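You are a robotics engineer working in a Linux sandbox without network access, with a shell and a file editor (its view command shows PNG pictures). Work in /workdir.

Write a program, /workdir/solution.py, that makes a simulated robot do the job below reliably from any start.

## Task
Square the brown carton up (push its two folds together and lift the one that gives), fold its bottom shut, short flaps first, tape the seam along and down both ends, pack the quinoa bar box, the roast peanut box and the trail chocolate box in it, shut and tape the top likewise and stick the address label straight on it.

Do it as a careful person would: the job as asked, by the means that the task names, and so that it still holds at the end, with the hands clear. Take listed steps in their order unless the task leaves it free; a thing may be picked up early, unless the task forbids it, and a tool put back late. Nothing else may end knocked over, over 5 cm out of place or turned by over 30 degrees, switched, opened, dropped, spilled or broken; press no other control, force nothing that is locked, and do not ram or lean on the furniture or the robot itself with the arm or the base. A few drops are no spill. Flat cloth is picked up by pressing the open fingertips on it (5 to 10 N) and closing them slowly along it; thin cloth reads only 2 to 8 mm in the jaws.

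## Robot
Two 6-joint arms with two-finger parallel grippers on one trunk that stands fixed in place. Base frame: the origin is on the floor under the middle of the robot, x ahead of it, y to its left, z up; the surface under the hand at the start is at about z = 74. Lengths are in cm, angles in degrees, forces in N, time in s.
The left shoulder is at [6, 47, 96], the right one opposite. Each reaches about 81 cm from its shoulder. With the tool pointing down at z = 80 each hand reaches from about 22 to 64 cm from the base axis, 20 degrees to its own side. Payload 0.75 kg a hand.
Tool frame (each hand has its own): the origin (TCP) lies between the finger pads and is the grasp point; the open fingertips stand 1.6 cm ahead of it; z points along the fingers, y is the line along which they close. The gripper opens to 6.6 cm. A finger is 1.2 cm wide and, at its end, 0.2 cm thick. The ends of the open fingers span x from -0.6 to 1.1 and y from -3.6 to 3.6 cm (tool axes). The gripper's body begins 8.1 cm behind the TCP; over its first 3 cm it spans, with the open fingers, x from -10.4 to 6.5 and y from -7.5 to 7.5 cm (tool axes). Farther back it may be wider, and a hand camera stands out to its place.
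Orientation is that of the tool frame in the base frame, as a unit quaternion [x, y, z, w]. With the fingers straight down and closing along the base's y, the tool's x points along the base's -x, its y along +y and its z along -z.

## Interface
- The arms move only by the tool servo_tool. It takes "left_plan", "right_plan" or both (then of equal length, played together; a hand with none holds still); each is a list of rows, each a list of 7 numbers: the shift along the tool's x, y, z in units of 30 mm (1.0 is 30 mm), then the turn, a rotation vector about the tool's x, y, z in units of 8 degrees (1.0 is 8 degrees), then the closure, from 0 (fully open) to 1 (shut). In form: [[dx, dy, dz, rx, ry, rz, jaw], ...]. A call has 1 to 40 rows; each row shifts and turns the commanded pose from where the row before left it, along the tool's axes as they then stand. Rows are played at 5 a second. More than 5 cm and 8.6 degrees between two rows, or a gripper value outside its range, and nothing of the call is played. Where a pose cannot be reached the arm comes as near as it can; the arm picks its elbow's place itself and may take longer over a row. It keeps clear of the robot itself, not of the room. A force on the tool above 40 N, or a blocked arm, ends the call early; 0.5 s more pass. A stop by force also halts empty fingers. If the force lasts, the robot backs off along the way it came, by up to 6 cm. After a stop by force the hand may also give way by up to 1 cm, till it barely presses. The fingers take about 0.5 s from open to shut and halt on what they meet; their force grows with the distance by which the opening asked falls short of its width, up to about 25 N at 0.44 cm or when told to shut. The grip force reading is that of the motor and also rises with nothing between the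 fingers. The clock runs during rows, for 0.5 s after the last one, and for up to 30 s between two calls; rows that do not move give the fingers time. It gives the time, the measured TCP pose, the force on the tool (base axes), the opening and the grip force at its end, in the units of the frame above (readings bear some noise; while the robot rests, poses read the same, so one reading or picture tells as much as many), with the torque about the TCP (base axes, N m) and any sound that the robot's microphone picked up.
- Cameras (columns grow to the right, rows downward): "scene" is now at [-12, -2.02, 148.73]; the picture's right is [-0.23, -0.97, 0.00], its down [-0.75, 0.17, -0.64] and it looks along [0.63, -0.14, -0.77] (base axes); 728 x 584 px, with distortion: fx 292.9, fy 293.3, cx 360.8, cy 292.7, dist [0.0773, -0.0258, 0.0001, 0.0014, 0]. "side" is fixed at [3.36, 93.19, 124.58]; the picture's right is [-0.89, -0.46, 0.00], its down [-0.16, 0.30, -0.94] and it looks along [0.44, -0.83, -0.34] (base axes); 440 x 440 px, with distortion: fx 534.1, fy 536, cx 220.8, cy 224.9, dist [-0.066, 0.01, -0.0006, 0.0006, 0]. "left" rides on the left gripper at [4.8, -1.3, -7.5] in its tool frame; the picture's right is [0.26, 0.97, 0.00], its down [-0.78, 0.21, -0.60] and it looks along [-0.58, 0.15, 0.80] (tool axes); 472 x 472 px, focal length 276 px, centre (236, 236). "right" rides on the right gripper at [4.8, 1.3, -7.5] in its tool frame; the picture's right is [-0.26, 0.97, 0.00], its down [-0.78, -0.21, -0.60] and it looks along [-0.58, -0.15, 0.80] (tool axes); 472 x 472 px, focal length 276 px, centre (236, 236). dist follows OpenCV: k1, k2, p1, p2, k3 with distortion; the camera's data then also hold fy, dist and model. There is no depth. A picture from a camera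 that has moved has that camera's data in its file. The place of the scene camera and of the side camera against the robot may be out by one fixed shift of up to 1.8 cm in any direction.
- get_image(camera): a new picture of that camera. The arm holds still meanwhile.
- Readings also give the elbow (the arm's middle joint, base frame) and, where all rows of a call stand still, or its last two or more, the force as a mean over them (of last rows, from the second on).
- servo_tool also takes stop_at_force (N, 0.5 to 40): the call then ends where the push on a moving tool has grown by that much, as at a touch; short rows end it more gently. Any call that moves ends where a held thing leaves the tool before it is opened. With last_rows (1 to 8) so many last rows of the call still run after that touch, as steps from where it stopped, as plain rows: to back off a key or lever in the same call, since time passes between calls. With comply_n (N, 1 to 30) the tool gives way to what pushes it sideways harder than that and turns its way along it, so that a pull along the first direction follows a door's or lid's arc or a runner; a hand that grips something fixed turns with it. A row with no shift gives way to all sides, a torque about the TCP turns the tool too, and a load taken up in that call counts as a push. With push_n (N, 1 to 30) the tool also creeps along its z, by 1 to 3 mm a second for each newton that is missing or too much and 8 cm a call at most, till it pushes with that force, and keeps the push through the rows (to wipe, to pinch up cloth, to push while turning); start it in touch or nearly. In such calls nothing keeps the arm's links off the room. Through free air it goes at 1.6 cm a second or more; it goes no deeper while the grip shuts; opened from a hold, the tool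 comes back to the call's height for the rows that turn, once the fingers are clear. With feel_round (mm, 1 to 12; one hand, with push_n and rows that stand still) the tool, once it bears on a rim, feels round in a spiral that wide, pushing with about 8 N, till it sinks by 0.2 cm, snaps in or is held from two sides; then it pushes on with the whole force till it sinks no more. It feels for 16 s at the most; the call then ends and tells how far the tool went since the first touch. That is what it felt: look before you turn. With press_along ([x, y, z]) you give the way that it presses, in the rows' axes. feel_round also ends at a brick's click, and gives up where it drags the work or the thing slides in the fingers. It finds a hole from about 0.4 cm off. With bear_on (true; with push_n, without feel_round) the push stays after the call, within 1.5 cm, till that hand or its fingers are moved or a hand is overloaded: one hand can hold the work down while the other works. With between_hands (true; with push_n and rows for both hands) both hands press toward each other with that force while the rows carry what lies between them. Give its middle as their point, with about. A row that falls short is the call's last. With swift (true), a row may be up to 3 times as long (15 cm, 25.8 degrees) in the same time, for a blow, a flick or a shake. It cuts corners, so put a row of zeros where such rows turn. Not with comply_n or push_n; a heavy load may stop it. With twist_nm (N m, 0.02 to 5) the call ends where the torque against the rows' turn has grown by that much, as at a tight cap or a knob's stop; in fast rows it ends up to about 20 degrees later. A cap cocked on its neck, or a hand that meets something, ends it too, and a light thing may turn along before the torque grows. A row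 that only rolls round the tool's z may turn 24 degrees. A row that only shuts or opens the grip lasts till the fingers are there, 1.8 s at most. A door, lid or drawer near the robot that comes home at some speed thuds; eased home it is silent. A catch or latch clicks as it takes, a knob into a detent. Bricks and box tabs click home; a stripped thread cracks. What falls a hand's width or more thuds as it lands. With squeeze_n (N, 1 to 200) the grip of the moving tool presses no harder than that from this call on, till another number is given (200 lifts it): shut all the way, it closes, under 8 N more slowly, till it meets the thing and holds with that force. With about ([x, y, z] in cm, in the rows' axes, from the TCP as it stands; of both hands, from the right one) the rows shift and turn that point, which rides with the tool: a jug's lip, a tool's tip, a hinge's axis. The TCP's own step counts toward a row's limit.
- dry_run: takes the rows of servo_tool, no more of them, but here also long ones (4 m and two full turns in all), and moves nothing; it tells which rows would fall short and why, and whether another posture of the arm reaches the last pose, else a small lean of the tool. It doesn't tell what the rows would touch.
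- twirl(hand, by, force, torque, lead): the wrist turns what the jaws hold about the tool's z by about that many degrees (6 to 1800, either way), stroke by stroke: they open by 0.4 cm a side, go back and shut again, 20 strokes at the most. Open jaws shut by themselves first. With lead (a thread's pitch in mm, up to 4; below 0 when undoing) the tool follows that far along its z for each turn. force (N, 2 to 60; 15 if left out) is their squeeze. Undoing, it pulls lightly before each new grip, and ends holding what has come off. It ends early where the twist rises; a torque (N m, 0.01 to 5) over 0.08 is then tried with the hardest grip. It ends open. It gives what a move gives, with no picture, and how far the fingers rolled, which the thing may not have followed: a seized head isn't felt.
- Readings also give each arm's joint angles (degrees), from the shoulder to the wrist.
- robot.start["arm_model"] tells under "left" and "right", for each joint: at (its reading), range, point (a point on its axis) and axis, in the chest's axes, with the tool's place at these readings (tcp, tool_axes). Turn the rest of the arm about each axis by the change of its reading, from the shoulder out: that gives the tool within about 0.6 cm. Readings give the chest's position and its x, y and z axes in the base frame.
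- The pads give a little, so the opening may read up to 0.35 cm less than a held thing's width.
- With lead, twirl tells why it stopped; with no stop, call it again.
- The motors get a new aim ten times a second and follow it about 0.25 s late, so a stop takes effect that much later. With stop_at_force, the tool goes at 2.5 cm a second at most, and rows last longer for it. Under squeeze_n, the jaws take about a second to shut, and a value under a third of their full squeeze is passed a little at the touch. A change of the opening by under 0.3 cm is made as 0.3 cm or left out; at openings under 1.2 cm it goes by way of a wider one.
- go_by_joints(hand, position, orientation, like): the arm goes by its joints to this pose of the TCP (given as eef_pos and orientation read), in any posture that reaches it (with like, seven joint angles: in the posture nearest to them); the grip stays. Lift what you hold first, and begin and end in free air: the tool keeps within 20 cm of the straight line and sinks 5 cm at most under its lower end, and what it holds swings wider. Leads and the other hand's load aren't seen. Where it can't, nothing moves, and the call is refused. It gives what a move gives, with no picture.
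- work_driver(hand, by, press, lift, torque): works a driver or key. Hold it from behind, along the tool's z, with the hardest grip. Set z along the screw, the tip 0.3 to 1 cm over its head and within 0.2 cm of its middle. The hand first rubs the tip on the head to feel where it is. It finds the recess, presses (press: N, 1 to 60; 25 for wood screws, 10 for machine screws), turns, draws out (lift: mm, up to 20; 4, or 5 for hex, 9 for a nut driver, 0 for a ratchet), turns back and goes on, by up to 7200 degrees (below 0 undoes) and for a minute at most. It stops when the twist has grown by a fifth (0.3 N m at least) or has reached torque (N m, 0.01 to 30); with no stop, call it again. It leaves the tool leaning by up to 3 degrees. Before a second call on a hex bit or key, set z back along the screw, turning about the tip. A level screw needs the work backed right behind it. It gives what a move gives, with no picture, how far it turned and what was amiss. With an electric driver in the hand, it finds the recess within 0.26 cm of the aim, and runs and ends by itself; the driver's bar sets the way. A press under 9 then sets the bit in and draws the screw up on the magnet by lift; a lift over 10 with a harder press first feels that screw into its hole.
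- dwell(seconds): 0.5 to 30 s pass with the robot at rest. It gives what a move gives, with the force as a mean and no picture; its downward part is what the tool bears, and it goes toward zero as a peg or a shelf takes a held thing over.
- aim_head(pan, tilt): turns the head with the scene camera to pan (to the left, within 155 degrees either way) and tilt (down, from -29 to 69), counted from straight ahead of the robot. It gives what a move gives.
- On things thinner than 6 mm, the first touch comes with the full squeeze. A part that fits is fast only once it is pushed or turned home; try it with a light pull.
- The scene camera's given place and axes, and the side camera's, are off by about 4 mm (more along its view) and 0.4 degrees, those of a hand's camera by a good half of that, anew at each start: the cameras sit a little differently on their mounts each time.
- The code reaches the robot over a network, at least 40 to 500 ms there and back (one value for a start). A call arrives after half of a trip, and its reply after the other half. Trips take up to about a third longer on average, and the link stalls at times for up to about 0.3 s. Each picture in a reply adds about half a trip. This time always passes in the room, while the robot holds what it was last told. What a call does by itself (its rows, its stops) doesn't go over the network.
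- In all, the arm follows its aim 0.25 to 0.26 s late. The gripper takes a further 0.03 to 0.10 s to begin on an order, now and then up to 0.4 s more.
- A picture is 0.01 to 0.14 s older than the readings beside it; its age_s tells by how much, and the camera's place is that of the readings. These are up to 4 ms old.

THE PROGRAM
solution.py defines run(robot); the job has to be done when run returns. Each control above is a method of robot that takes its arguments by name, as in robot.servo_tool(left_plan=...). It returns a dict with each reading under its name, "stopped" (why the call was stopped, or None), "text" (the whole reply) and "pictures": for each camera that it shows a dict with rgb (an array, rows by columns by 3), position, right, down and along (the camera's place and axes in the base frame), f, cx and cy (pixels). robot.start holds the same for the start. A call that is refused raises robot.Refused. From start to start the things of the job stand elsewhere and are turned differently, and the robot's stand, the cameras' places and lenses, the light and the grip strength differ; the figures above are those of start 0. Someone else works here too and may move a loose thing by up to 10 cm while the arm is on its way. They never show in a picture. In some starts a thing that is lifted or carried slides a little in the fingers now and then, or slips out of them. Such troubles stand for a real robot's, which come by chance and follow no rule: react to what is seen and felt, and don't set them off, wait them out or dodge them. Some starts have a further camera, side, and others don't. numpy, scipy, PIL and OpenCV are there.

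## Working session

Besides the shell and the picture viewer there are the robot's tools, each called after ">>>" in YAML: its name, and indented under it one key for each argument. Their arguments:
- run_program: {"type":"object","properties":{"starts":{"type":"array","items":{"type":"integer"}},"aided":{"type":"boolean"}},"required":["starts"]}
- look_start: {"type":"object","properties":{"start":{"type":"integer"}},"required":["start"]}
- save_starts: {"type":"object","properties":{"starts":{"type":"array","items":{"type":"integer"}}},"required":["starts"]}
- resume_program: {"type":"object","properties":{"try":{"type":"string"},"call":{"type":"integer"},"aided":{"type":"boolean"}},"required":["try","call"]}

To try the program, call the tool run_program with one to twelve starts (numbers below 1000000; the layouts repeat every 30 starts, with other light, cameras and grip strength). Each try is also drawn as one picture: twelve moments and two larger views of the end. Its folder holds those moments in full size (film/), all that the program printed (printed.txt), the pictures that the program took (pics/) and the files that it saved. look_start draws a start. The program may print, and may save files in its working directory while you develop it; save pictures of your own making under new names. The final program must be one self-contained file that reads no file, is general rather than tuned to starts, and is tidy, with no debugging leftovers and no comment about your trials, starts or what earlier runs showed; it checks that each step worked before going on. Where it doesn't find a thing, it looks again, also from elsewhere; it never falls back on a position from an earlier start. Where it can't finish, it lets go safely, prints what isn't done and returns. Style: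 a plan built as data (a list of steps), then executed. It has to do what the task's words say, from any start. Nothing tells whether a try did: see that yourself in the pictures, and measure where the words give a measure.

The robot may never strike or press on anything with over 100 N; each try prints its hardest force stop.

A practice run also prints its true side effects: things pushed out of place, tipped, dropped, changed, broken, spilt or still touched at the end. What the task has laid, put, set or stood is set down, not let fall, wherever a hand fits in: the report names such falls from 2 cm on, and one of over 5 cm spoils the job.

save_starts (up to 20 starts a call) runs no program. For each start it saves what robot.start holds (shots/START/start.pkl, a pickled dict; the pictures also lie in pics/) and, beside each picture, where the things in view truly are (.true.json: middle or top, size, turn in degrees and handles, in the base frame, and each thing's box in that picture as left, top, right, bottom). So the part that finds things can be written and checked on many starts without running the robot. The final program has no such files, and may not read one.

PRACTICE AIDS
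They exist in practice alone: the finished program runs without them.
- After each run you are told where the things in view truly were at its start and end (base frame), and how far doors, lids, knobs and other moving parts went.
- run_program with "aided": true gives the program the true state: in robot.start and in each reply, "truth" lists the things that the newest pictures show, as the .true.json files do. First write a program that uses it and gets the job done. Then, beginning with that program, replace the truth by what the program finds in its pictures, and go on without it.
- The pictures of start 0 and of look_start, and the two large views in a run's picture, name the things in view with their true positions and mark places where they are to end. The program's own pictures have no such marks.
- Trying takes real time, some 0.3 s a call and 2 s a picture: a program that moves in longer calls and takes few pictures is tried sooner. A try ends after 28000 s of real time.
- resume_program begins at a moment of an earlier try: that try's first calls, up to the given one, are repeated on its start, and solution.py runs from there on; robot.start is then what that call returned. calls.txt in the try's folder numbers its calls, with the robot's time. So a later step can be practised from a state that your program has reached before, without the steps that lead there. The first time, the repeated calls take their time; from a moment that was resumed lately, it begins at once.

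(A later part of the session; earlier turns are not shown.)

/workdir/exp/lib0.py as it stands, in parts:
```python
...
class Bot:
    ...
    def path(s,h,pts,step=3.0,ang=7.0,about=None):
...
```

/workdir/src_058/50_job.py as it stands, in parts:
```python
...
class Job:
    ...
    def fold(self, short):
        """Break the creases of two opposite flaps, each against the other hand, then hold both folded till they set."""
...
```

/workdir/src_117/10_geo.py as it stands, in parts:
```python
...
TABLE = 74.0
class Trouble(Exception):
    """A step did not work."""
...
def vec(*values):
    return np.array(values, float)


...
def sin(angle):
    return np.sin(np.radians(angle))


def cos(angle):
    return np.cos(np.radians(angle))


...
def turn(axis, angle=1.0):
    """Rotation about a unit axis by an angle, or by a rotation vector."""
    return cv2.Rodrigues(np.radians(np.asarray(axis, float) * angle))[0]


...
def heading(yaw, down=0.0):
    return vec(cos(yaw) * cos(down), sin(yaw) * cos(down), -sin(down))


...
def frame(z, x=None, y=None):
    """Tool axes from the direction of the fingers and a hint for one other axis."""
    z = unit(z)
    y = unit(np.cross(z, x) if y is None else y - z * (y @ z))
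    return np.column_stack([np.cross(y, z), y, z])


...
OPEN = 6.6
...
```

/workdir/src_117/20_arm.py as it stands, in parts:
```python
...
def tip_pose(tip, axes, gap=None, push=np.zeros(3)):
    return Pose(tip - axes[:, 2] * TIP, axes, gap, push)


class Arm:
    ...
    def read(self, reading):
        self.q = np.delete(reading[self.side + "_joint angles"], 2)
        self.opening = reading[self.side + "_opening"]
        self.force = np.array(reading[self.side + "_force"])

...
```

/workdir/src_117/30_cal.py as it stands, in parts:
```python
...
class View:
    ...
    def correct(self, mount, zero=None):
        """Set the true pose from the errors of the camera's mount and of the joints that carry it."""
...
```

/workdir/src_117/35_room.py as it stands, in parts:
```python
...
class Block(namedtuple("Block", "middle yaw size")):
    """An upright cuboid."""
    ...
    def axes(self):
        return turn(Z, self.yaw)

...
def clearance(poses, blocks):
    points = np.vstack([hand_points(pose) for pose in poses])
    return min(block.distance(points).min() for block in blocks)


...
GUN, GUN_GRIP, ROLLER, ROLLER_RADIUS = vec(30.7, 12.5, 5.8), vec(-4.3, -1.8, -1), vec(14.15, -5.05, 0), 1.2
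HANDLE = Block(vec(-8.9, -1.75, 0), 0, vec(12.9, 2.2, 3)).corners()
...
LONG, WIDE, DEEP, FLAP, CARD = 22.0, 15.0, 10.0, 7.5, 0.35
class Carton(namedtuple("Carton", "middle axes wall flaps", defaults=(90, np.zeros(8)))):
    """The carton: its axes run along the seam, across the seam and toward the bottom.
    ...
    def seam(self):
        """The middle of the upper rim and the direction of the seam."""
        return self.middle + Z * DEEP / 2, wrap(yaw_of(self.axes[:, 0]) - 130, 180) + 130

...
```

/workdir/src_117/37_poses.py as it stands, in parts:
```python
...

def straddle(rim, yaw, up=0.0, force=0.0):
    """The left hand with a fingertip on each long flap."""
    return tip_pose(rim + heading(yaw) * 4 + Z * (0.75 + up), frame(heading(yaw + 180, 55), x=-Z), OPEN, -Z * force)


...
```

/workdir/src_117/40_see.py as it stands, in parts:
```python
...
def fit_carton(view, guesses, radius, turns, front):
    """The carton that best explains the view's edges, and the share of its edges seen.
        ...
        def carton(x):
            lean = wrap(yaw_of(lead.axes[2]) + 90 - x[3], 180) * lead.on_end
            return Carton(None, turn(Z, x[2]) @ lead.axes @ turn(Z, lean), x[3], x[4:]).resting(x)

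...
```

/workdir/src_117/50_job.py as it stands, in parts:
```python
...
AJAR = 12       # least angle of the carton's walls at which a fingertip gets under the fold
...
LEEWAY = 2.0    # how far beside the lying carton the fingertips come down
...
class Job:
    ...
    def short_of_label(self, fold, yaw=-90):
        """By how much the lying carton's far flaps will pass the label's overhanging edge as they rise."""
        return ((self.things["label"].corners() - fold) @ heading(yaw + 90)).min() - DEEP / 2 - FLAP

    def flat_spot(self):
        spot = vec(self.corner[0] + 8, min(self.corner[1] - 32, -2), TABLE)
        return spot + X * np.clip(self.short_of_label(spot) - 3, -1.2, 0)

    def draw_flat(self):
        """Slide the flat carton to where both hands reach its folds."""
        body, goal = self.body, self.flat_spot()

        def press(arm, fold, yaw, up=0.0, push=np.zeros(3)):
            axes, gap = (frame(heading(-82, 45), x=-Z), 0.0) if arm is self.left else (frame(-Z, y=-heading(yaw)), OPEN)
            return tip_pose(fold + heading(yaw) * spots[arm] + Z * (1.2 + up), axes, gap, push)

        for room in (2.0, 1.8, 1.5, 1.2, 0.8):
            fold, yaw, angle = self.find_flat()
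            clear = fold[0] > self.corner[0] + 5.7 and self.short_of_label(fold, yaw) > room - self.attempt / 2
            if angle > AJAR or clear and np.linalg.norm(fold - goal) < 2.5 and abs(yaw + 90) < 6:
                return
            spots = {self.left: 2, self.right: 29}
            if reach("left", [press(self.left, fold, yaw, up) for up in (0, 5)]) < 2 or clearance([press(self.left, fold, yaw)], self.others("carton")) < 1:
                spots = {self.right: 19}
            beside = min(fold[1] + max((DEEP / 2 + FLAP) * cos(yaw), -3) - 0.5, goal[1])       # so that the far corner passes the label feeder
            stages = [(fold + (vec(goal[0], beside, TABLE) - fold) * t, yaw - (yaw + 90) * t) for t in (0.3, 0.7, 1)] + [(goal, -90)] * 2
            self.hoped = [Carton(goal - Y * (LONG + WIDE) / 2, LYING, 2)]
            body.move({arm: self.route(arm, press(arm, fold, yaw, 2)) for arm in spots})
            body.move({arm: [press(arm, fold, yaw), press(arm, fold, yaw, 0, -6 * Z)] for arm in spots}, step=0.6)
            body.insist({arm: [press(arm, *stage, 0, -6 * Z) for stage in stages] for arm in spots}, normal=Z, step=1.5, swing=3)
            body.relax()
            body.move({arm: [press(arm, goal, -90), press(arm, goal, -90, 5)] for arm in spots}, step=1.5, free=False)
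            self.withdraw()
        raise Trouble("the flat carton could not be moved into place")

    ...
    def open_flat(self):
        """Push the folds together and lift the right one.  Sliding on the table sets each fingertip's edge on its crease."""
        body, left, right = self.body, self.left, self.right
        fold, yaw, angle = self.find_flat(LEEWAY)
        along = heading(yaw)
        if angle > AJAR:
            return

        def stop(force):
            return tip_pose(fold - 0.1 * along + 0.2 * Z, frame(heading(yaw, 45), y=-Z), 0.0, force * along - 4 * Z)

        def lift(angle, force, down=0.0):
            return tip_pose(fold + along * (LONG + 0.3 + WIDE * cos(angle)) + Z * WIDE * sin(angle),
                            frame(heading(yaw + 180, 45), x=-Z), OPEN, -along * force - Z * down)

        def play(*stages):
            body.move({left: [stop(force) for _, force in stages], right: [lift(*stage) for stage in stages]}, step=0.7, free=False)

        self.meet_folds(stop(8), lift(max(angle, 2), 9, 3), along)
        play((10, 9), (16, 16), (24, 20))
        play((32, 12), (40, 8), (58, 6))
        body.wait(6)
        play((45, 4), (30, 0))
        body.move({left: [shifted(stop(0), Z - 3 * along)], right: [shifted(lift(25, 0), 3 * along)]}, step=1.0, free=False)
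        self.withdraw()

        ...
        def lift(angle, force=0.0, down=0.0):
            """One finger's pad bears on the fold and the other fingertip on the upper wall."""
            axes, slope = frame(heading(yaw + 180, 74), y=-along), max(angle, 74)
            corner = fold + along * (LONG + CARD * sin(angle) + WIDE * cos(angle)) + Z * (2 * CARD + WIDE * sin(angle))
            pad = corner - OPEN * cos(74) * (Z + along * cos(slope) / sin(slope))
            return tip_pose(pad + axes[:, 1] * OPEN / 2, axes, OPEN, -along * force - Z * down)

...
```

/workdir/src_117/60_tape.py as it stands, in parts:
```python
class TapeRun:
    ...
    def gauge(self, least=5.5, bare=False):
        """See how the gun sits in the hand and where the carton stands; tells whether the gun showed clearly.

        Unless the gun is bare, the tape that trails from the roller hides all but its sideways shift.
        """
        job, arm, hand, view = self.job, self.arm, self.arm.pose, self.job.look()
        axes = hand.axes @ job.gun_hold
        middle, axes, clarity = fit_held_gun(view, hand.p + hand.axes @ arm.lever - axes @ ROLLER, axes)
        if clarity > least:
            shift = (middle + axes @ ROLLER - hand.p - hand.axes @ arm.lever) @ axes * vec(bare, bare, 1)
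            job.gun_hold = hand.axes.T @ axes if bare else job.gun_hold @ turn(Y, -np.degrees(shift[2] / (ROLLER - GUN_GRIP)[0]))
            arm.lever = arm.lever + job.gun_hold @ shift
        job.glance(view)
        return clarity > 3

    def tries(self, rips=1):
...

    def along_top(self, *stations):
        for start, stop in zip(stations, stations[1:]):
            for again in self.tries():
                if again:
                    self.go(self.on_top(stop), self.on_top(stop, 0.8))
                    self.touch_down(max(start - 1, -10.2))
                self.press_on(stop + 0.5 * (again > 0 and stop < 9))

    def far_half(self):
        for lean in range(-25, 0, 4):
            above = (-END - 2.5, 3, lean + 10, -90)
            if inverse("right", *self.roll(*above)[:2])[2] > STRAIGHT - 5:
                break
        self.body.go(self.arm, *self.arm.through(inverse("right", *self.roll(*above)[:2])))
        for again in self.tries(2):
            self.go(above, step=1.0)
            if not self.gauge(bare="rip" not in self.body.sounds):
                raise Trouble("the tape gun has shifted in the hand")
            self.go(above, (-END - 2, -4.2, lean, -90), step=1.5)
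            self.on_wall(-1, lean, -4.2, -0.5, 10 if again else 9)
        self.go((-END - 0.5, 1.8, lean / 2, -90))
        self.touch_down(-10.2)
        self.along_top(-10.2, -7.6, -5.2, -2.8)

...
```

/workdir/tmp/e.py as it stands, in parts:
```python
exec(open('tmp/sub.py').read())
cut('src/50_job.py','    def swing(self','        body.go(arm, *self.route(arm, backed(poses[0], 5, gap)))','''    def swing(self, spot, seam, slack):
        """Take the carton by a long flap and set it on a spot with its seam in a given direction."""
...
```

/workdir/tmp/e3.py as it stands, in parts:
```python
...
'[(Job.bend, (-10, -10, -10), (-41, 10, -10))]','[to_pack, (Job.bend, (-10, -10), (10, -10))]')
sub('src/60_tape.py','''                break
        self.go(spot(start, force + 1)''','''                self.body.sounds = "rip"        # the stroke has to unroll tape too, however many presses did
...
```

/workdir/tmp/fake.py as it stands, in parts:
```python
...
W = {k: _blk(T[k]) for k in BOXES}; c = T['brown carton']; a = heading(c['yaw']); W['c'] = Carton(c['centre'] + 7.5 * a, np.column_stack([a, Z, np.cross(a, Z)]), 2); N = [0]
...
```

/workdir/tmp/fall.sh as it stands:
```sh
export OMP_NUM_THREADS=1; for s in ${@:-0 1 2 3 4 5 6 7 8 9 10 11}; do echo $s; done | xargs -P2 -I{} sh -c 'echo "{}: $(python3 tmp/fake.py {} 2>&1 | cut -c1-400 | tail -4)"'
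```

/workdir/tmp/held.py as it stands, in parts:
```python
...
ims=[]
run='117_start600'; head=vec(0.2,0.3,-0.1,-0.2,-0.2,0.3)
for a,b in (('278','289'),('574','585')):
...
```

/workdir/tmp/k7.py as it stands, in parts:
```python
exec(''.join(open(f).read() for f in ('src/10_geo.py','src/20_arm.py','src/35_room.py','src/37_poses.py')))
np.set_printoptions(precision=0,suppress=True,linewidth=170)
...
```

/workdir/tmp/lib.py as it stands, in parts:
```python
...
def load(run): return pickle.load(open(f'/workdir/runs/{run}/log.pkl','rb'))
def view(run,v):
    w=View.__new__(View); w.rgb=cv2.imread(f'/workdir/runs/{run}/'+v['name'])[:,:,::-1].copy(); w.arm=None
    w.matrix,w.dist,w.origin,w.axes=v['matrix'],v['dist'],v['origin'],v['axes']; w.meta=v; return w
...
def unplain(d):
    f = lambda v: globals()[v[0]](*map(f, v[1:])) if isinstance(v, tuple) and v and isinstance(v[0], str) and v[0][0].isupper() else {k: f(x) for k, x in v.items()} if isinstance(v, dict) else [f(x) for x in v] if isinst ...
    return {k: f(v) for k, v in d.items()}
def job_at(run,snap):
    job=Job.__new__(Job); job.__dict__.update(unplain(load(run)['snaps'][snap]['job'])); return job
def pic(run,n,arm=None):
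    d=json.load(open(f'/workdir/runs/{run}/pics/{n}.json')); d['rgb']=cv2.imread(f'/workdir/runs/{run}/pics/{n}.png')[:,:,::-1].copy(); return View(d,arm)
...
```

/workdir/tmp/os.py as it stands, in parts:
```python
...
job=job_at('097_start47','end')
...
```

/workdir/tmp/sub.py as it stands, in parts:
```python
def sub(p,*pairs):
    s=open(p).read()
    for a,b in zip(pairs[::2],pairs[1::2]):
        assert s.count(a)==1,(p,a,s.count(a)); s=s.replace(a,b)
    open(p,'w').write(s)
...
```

View /workdir/tmp/t.png

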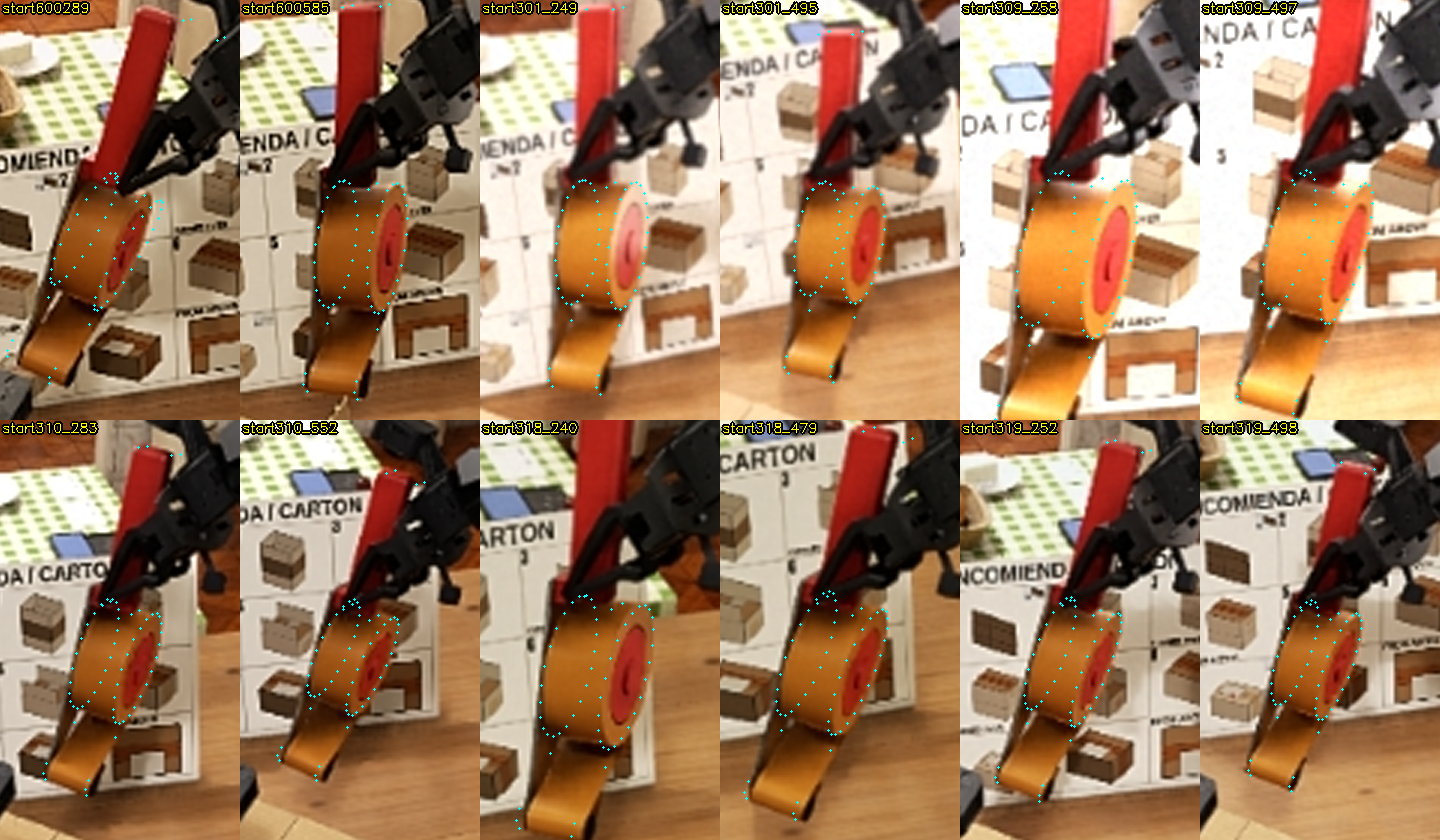

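```bash
cd /workdir && python3 - <<'E'
import sys; sys.path.insert(0,'tmp')
from sub import *
sub('src/37_poses.py','''def straddle(rim''','''def fold_lift(fold, yaw, angle, force=0.0, down=0.0):
    """The right hand with its fingertips on the lying carton's right fold, given the left fold and the angle of the walls."""
    return tip_pose(fold + heading(yaw) * (LONG + 0.3 + WIDE * cos(angle)) + Z * WIDE * sin(angle),
                    frame(heading(yaw + 180, 45), x=-Z), OPEN, -heading(yaw) * force - Z * down)


def straddle(rim''')
sub('src/50_job.py',
'''    def flat_spot(self):
        spot = vec(self.corner[0] + 8, min(self.corner[1] - 32, -2), TABLE)
        return spot + X * np.clip(self.short_of_label(spot) - 3, -1.2, 0)
''','''    def short_of_gun(self, fold, yaw=-90):
        """By how much the right hand will clear the tape gun's handle as it comes down beside the flat carton."""
        gun = self.things["gun"]
        handle = Block(gun.middle + gun.axes @ HANDLE.mean(0), gun.yaw, np.ptp(HANDLE, axis=0))
        return clearance([fold_lift(fold + heading(yaw) * LEEWAY * share, yaw, 2) for share in (-1, 0, 1)], [handle])

    def flat_spot(self):
        """Where the flat carton's left fold is to lie."""
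        spots = [vec(self.corner[0] + 8, min(self.corner[1] - 32, y), TABLE) for y in np.arange(-2, 3, 0.5)]
        spot = max(spots, key=lambda spot: min(self.short_of_gun(spot, -85), 2))
        return spot + X * np.clip(self.short_of_label(spot) - 3, -1.2, 0)
''',
'''            clear = fold[0] > self.corner[0] + 5.7 and self.short_of_label(fold, yaw) > room - self.attempt / 2
            if angle > AJAR or clear and np.linalg.norm(fold - goal) < 2.5 and abs(yaw + 90) < 6:
''','''            spare = min(fold[0] - self.corner[0] - 4.5, self.short_of_label(fold, yaw) - 0.7, self.short_of_gun(fold, yaw))
            if angle > AJAR or spare > room - self.attempt / 2 and np.linalg.norm(fold - goal) < 2.5 and abs(yaw + 90) < 6:
''','(2.0, 1.8, 1.5, 1.2, 0.8)','(1.2, 1.0, 0.8, 0.5, 0.0)',
'''        def lift(angle, force, down=0.0):
            return tip_pose(fold + along * (LONG + 0.3 + WIDE * cos(angle)) + Z * WIDE * sin(angle),
                            frame(heading(yaw + 180, 45), x=-Z), OPEN, -along * force - Z * down)

''','',
'''        along = heading(yaw)
        if angle > AJAR:
''','''        along, lift = heading(yaw), partial(fold_lift, fold, yaw)
        if angle > AJAR:
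''')
sub('src/60_tape.py',
'''tells whether the gun showed clearly.''','''tells whether the gun is seen to sit well.''',
'''        return clarity > 3
''','''        slide = abs((middle + axes @ GUN_GRIP - hand.p) @ axes[:, 2])
        return clarity > least and slide < 0.7 + job.attempt / 10 if bare else clarity > 3
''',
'''            if not self.gauge(bare="rip" not in self.body.sounds):
                raise Trouble("the tape gun has shifted in the hand")
''','''            bare = "rip" not in self.body.sounds
            if bare and again > 1:
                raise Trouble("the tape does not take")
            if not self.gauge(5.5 - self.job.attempt / 2, bare):
                raise Trouble("the tape gun has shifted in the hand")
''')
E
python3 - <<'E'
exec(open('/workdir/tmp/lib.py').read())
seen={}
for d in sorted(glob.glob('runs/0[89]*_start*')+glob.glob('runs/1*_start*'))[::-1]:
    run=os.path.basename(d); lay=int(run.split('start')[1])%30
    if lay in seen: continue
    try: j=job_at(run,'5')
    except Exception as e: continue
    s=j.flat_spot(); seen[lay]=f"{run} {s[:2]-[j.corner[0],0]} gun {j.short_of_gun(s):.1f} {j.short_of_gun(s,-85):.1f} label {j.short_of_label(s):.1f}"
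for k in sorted(seen): print(k,seen[k])
E
ls shots | tr '\n' ' '; cat tmp/fake.py
```

```text
0 106_start60 [ 8.  -6.5] gun 9.8 9.7 label 4.9
1 114_start301 [ 6.8 -6.2] gun 14.5 13.9 label 2.7
2 097_start32 [ 8. -2.] gun 7.5 6.6 label 3.2
3 106_start63 [8.  2.5] gun 2.8 2.1 label 3.7
4 101_start34 [ 8. -2.] gun 4.5 3.9 label 3.6
5 106_start65 [ 6.8 -7.2] gun 9.4 9.2 label 3.0
6 106_start66 [ 8. -7.] gun 11.9 11.7 label 4.6
7 106_start67 [8.  2.5] gun 2.8 2.2 label 5.4
8 097_start38 [ 8. -2.] gun 5.8 5.7 label 4.6
9 114_start309 [ 6.8 -6.5] gun 5.6 5.6 label 2.8
10 114_start310 [ 8. -2.] gun 6.5 6.3 label 3.6
11 101_start41 [ 7.6 -2. ] gun 4.7 4.7 label 3.0
12 116_start402 [ 8. -2.] gun 7.0 6.6 label 4.9
13 116_start73 [ 6.9 -7.2] gun 12.0 9.7 label 3.0
14 116_start404 [ 7. -2.] gun 6.1 4.8 label 3.0
15 116_start405 [ 8. -1.] gun 2.2 2.1 label 3.5
16 116_start406 [ 7.4 -2. ] gun 3.0 3.0 label 3.0
17 116_start407 [ 6.8 -6.8] gun 12.4 12.0 label 2.8
18 116_start408 [ 8. -2.] gun 8.6 7.3 label 3.4
19 116_start409 [  7.8 -11.8] gun 10.4 10.4 label 3.0
20 116_start410 [ 6.8 -2. ] gun 5.6 3.6 label 2.3
21 101_start51 [ 8. -2.] gun 3.9 3.5 label 4.0
22 100_start52 [ 8. -2.] gun 4.5 4.2 label 4.2
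23 101_start53 [ 8. -2.] gun 3.7 3.2 label 4.0
24 116_start354 [ 8. -2.] gun 4.5 4.2 label 4.2
25 106_start85 [ 8. -2.] gun 3.5 3.1 label 3.8
26 106_start86 [ 8. -2.] gun 4.2 3.9 label 4.1
0 1 10 11 2 3 30 300 301 302 303 304 305 306 307 308 309 31 310 311 312 313 314 315 316 317 318 319 32 320 321 322 323 324 33 330 331 332 333 334 335 336 337 338 339 34 340 341 342 343 344 345 346 347 348 349 35 350 351 352 353 354 36 37 372 373 374 375 376 377 378 379 38 380 39 4 40 41 5 6 60 61 62 63 64 65 66 67 7 73 8 9 # kinematic stand-in: fake.py [start]
import sys,pickle,numpy as np,os,io,contextlib,json,glob
from scipy.spatial.transform import Rotation as Rot
G={'FAKE':True}; src=''.join(open(f).read() for f in sorted(glob.glob('src/[0-8]*.py')))+open('src/dev_pre.py').read()+'SNAP=None\n'+open('src/dev_post.py').read()+open('exp/all.py').read(); D='/tmp/fk'+sys.argv[1]+os.environ.get('SEED',''); os.makedirs(D,exist_ok=True); os.chdir(D); exec(src,G)
class F:
    class Refused(Exception): pass
    def __init__(s,r):
        s.start=dict(r); s.r=dict(r); s.c={}; s.d={}
        for i,h in enumerate(('left','right')):
            q=np.delete(r[h+'_joint angles'],2); s.d[h]=G['SNAP']['arms'][i]['drift'] if G['SNAP'] else np.zeros(6); s.c[h]=G['SNAP']['arms'][i]['aim'] if G['SNAP'] else G['forward'](h,q-G['sag'](q))
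    def servo_tool(s,**k):
        for h in('left','right'):
            for row in k.get(h+'_plan',[]):
                p,R=s.c[h]; row=np.array(row)
                if not k.get('swift') and(np.linalg.norm(row[:3])*3>5 or np.linalg.norm(row[3:6])*8>8.6): print('!! long row',row)
                s.c[h]=p+R@row[:3]*3,R@Rot.from_rotvec(np.radians(row[3:6]*8)).as_matrix(); q=G['inverse'](h,*s.c[h]); q=q+G['sag'](q)
                old=np.delete(s.r[h+'_joint angles'],2); q=np.clip(old,q-G['FRICTION'],q+G['FRICTION'])
                if abs(q-old).max()>30: print('!! jump',h,old.round(),q.round())
                s.r[h+'_joint angles']=list(np.insert(q,2,0)); s.r[h+'_opening']=6.6*(1-row[6])
        s.r['stopped']=None
        if k.get('squeeze_n')==12: s.r['left_opening']=4.8
        if k.get('squeeze_n')==200: s.r['right_opening']=2.2
        s.r['heard']='rip, snap' if np.random.rand()<float(os.environ.get('RIP',1)) else ''
        return dict(s.r)
    def get_image(s,camera): return dict(pictures={camera:dict(rgb=np.zeros((8,8,3),np.uint8),f=1,cx=1,cy=1,position=[0,0,0],right=[1,0,0],down=[0,1,0],along=[0,0,1])})
    def dwell(s,**k): return dict(s.r)
    aim_head=dwell
if G['SNAP']: r=dict(G['SNAP']['reading'],text='')
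else:
    s=sys.argv[1]; r=pickle.load(open(f'/workdir/shots/{s}/start.pkl','rb')); r['text']=''; r['truth']=[t for f in glob.glob(f'/workdir/shots/{s}/pics/*.true.json') for t in json.load(open(f))['things']]
if not G['SNAP'] and not any('gun' in t['name'] for t in r['truth']): r['truth'].append(dict(name='red tape gun',centre=[57,-66,76.9],yaw=0,size=[30.7,12.5,5.8],handles=[[48,-68,76.9]]))
if not G['SNAP'] and not any('brown carton'==t['name'] for t in r['truth']): r['truth']+=[dict(name='brown carton',centre=[48,-26,74.2],yaw=-88,tilt=0)]
T={t['name']:t for t in r['truth']}; G['T']=T; G['OFF']=np.array(eval(os.environ.get('OFF','0,0,0')))
exec("""
def _blk(t): return Block(vec(*t['centre']), t['yaw'], vec(*t['size']))
CORNER = vec(32.5 if T['quinoa bar box']['centre'][0] > 38 else 27, 35.5 if T['roast peanut box']['centre'][1] > 7 else 25.5, TABLE)
import os; SEED = os.environ.get('SEED'); RNG = np.random.default_rng(int(SEED or 0)); U = lambda a, b=None: RNG.uniform(*((-a, a) if b is None else (a, b))) * bool(SEED)
if SEED:
    CORNER = vec(*[(27, 25.5), (32.5, 25.5), (32.5, 35.5), (27, 31), (27.5, 20.3)][int(SEED) % 5], TABLE) + vec(U(0.7), U(0.7), 0)
    for k, (x0, x1, y0, y1, a0, a1) in {'brown carton': (12, 22, -58, -51, -106, -70), 'quinoa bar box': (8, 11, -36, -31, -40, 30), 'roast peanut box': (8, 11, -25, -22, -25, 30),
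            'trail chocolate box': (19, 22, -32, -27, -110, -65), 'address label': (28, 33.5, -32, -26, -128, -70), 'red tape gun': (17, 31, -97, -86, -15, 18)}.items():
        T[k] = dict(T[k], centre=at_height(CORNER + vec(U(x0, x1), U(y0, y1), 0), T[k]['centre'][2]), yaw=U(a0, a1))
def jitter(g, d, a, w=0): return g._replace(middle=g.middle + d * U(0, 1) ** 0.5 * heading(U(180)), axes=turn(Z, U(a)) @ g.axes, wall=89 + U(w) if w else g.wall)
W = {k: _blk(T[k]) for k in BOXES}; c = T['brown carton']; a = heading(c['yaw']); W['c'] = Carton(c['centre'] + 7.5 * a, np.column_stack([a, Z, np.cross(a, Z)]), 2); N = [0]
solve_errors = lambda v: (np.zeros((3, 12)), 999, 999); find_corner = lambda v: CORNER; within = lambda *a: np.ones((8, 8), bool)
fit_box = lambda v, n, r: W[n]; W['g'] = _blk(T['red tape gun']); fit_gun = lambda *a: W['g']; hook(Job, 'withdraw', lambda *a: 'lay_gun_ready' in [f.name for f in traceback.extract_stack()] and W.update(g=JOB.home)); cover = lambda *a: 99; paler = lambda *a: True
fit_label = lambda *a: None if 'label_stays' in [f.name for f in traceback.extract_stack()] else Block(vec(*T['address label']['centre']), T['address label']['yaw'] + 90, LABEL)
fit_held_gun = lambda v, m, A: (m, A, 9); taped = lambda v, s, a: np.ones(len(s), bool)
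def fit_carton(v, gs, *a):
    who = [f.name for f in traceback.extract_stack()]; g = W['c']
    if 'draw_flat' in who:
        N[0] += 1
        if N[0] > 1: a = heading(-90 + U(5.5)); g = Carton(JOB.flat_spot() + vec(U(1.6), U(1.6), 0) + 18.5 * a, np.column_stack([a, Z, np.cross(a, Z)]), 2)
    elif 'square_up' in who: w = 25 if g.wall < 9 else 89 + U(5); g = jitter(g._replace(wall=w, middle=g.middle + g.axes[:, 0] * (7.5 * (cos(w) - cos(g.wall)) - 1.8)), 0.7, 1.5)
    elif not gs[-1].lying: g = gs[-1]
    if 'fold_long' in who and JOB.robot.step.split()[0] in ('12','24') and 'check_flaps' in who: g = g._replace(middle=g.middle + OFF)
    if 'check_turned' in who: g = jitter(gs[-1], 1.5, 5, 4)
    if 'swing' in who and JOB.hoped: g = jitter(g, 1.4, 3, 4)
    if 'check_flaps' in who: g = jitter(g, 2.5, 4) if JOB.robot.step.split()[0] in ('9','21') else jitter(g, 1.2, 3)
    W['c'] = g = g.resting(g.middle); return g, .5
hook(Job, 'slide_box', lambda r, s, n, goal: W.__setitem__(n, W[n]._replace(middle=goal)))
hook(Job, 'slide_box', None, lambda s, n, goal: ('pack' in s.robot.step or 'V' in os.environ) and print('SLIDE', n, s.things[n][:2], goal, s.things['carton'], s.things['feeder'][:2]))
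def moved(r, s, pose): n = min(BOXES, key=lambda n: np.linalg.norm(W[n].middle - LAST[0].p)); W[n] = Block(at_height(pose.p, W[n].middle[2]), -90, W[n].size)
LAST = [0]; hook(Job, 'take_box', lambda r, *a: LAST.__setitem__(0, r)); hook(Job, 'set_down', moved)
Arm.lag = property(lambda s: np.zeros(3)); Arm.tip = property(lambda s: s.goal.p + s.goal.axes[:, 2] * TIP); Arm.stiffen = lambda *a: 0; WARN = {}
def row(a, pose):
    pts = hand_points(pose); J = JOB
    for k, b in [('table', TABLETOP), ('platform', TRUNK)] + [(k, J.things[k]) for k in ('feeder',) if k in J.things] + [('board', Block(CORNER + vec(52, -62, 15), 0, vec(20, 46, 30)))]:
        d = b.distance(pts).min()
        if d < (-0.1 if k == 'table' else 1.0) and d < WARN.get((J.robot.step, a.side, k), 9): WARN[J.robot.step, a.side, k] = round(float(d), 1)
hook(Arm, 'row', None, row)
import os; MARG = {}
if 'PACK' in os.environ: SPOTS['packing'] = eval(os.environ['PACK'])
def marg(a, pose):
    k = JOB.robot.step.split()[0] + a.side[0]
    MARG[k] = min(MARG.get(k, 99), round(margin(a.side, *pose[:2])))
hook(Arm, 'row', None, marg); FIRST = []; hook(Trouble, '__init__', lambda *a: FIRST.append((JOB.carton.middle, round(JOB.carton.seam[1]), JOB.home[:2], JOB.things.get('trail chocolate box', '  ')[:2])))
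""",G)
o=io.StringIO()
with contextlib.redirect_stdout(o): G['run'](F(r))
print(o.getvalue()[:600].strip(),G['WARN'] or '')
if 'TROUBLE' in o.getvalue(): L=list(open('notes.txt')); k=next(k for k,l in enumerate(L) if 'TROUBLE' in l); print(G['CORNER'],G['FIRST'][0], L[k].split('[(')[1][:260])
if 'MARG' in os.environ: print(' '.join(f'{k}:{v}' for k,v in G['MARG'].items() if v<4))
```

```bash
cd /workdir && MARG=1 sh tmp/fall.sh 3 7; cat > tmp/refold.py <<'E'
exec(open('/workdir/tmp/lib.py').read())
ims=[]
def t(name,w,c,front):
    o=name
    for g in (53,70,89):
        f=np.where(c.upper,np.tile([g,g,90,90],2),c.flaps).astype(float)
        r,q=fit_carton(w,[c._replace(flaps=f)],12,range(-24,25,4),front); o+=f' | {g}: {r.middle[:2]} y{r.seam[1]:.0f} w{r.wall:.0f} {r.flaps[r.upper][:2].round()} q{q:.2f}'
    print(o,flush=True)
head=vec(0.2,0.3,-0.1,-0.2,-0.2,0.3)
for n in ('562','570','735','743','753'):
    t(n,pic('117_start600',n+'_scene').correct(head),Carton(vec(37.5,-14.3,86.5),turn(Z,138),90,np.repeat([90.,0],4)),28)
for run in ('116_start403','116_start408','116_start73','116_start409'):
    L=load(run)
    for st in ('13','25'):
        v=[v for v in L['views'] if v['step'].startswith(st) and v['side'] is None][-1]; W=unplain(v['world'])
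        t(run+v['name'],view(run,v),W['carton'],W['corner'][0])
E
python3 tmp/refold.py
```

```text
7: end at call 527 26 stick_label 
4l:3 25l:3
3: end at call 528 26 stick_label 
4l:2 25l:3
562 | 53: [ 40.6 -11. ] y121 w86 [55.  9.] q0.51 | 70: [ 40.6 -11. ] y121 w86 [55.  9.] q0.51 | 89: [ 40.6 -11. ] y121 w86 [55.  9.] q0.49
570 | 53: [ 37.5 -13.7] y138 w86 [56.  9.] q0.60 | 70: [ 37.5 -13.7] y138 w86 [56.  9.] q0.60 | 89: [ 37.5 -13.6] y138 w86 [58.  8.] q0.58
735 | 53: [ 37.5 -15.8] y128 w86 [57. 16.] q0.59 | 70: [ 37.5 -15.8] y128 w86 [57. 16.] q0.58 | 89: [ 37.4 -15.7] y128 w86 [57. 15.] q0.56
743 | 53: [ 37.5 -13.7] y138 w86 [55. 16.] q0.60 | 70: [ 37.5 -13.7] y138 w86 [55. 16.] q0.59 | 89: [ 37.5 -13.7] y138 w86 [54. 16.] q0.57
753 | 53: [ 37.5 -13.7] y138 w86 [54. 16.] q0.60 | 70: [ 37.5 -13.7] y138 w86 [54. 16.] q0.59 | 89: [ 37.5 -13.7] y138 w86 [55. 16.] q0.57
116_start403291s.png | 53: [ 42.6 -12.4] y141 w87 [64. 20.] q0.51 | 70: [ 42.6 -12.5] y141 w87 [64. 86.] q0.51 | 89: [ 42.6 -12.5] y141 w87 [66. 86.] q0.51
116_start403554s.png | 53: [ 42.2 -12.5] y137 w90 [65. 20.] q0.63 | 70: [ 42.2 -12.4] y137 w90 [65. 20.] q0.61 | 89: [ 42.2 -12.4] y137 w90 [66. 20.] q0.60
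116_start408294s.png | 53: [ 36.  -13.6] y137 w88 [66. 23.] q0.58 | 70: [ 36.  -13.6] y137 w88 [66. 23.] q0.56 | 89: [ 36.  -13.6] y137 w88 [66. 23.] q0.56
116_start408534s.png | 53: [ 36.8 -14.6] y136 w90 [64. 26.] q0.66 | 70: [ 36.8 -14.6] y136 w90 [64. 26.] q0.63 | 89: [ 36.7 -14.5] y136 w90 [64. 26.] q0.62
116_start73305s.png | 53: [ 41.9 -11.6] y140 w88 [67. 17.] q0.52 | 70: [ 41.9 -11.6] y140 w88 [67. 17.] q0.51 | 89: [ 41.9 -11.6] y140 w88 [67. 17.] q0.51
116_start73575s.png | 53: [ 42.  -12.9] y138 w90 [66. 20.] q0.66 | 70: [ 42.  -12.9] y138 w90 [66. 20.] q0.64 | 89: [ 42.  -12.9] y138 w90 [66. 20.] q0.63
116_start409287s.png | 53: [ 37.5 -14.3] y139 w88 [64. 23.] q0.56 | 70: [ 37.5 -14.3] y139 w88 [64. 23.] q0.55 | 89: [ 37.5 -14.3] y139 w88 [64. 23.] q0.54
116_start409536s.png | 53: [ 36.9 -14.5] y136 w88 [64. 24.] q0.66 | 70: [ 36.9 -14.5] y136 w88 [64. 24.] q0.64 | 89: [ 36.9 -14.4] y136 w88 [64. 24.] q0.63
```

```bash
cd /workdir && python3 - <<'E'
import sys; sys.path.insert(0,'tmp')
from sub import *
sub('src/60_tape.py',
'''    def along_top(self, *stations):
''','''    def along_top(self, *stations):
        heard = ""
''',
'''(again > 0 and stop < 9))
''','''(again > 0 and stop < 9))
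            heard += self.body.sounds
        if "rip" not in heard:
            raise Trouble("the tape does not unroll")
''')
E
printf 'PICS = 0\ndef dev(job):\n    steps(job, int(FROM) if SNAP else 0)\n' > exp/plain.py; sh tmp/fall.sh 0 7; python3 tmp/mk.py plain; rm -rf src_118; cp -r src src_118
```

```text
0: end at call 527 26 stick_label 
7: end at call 527 26 stick_label 
```

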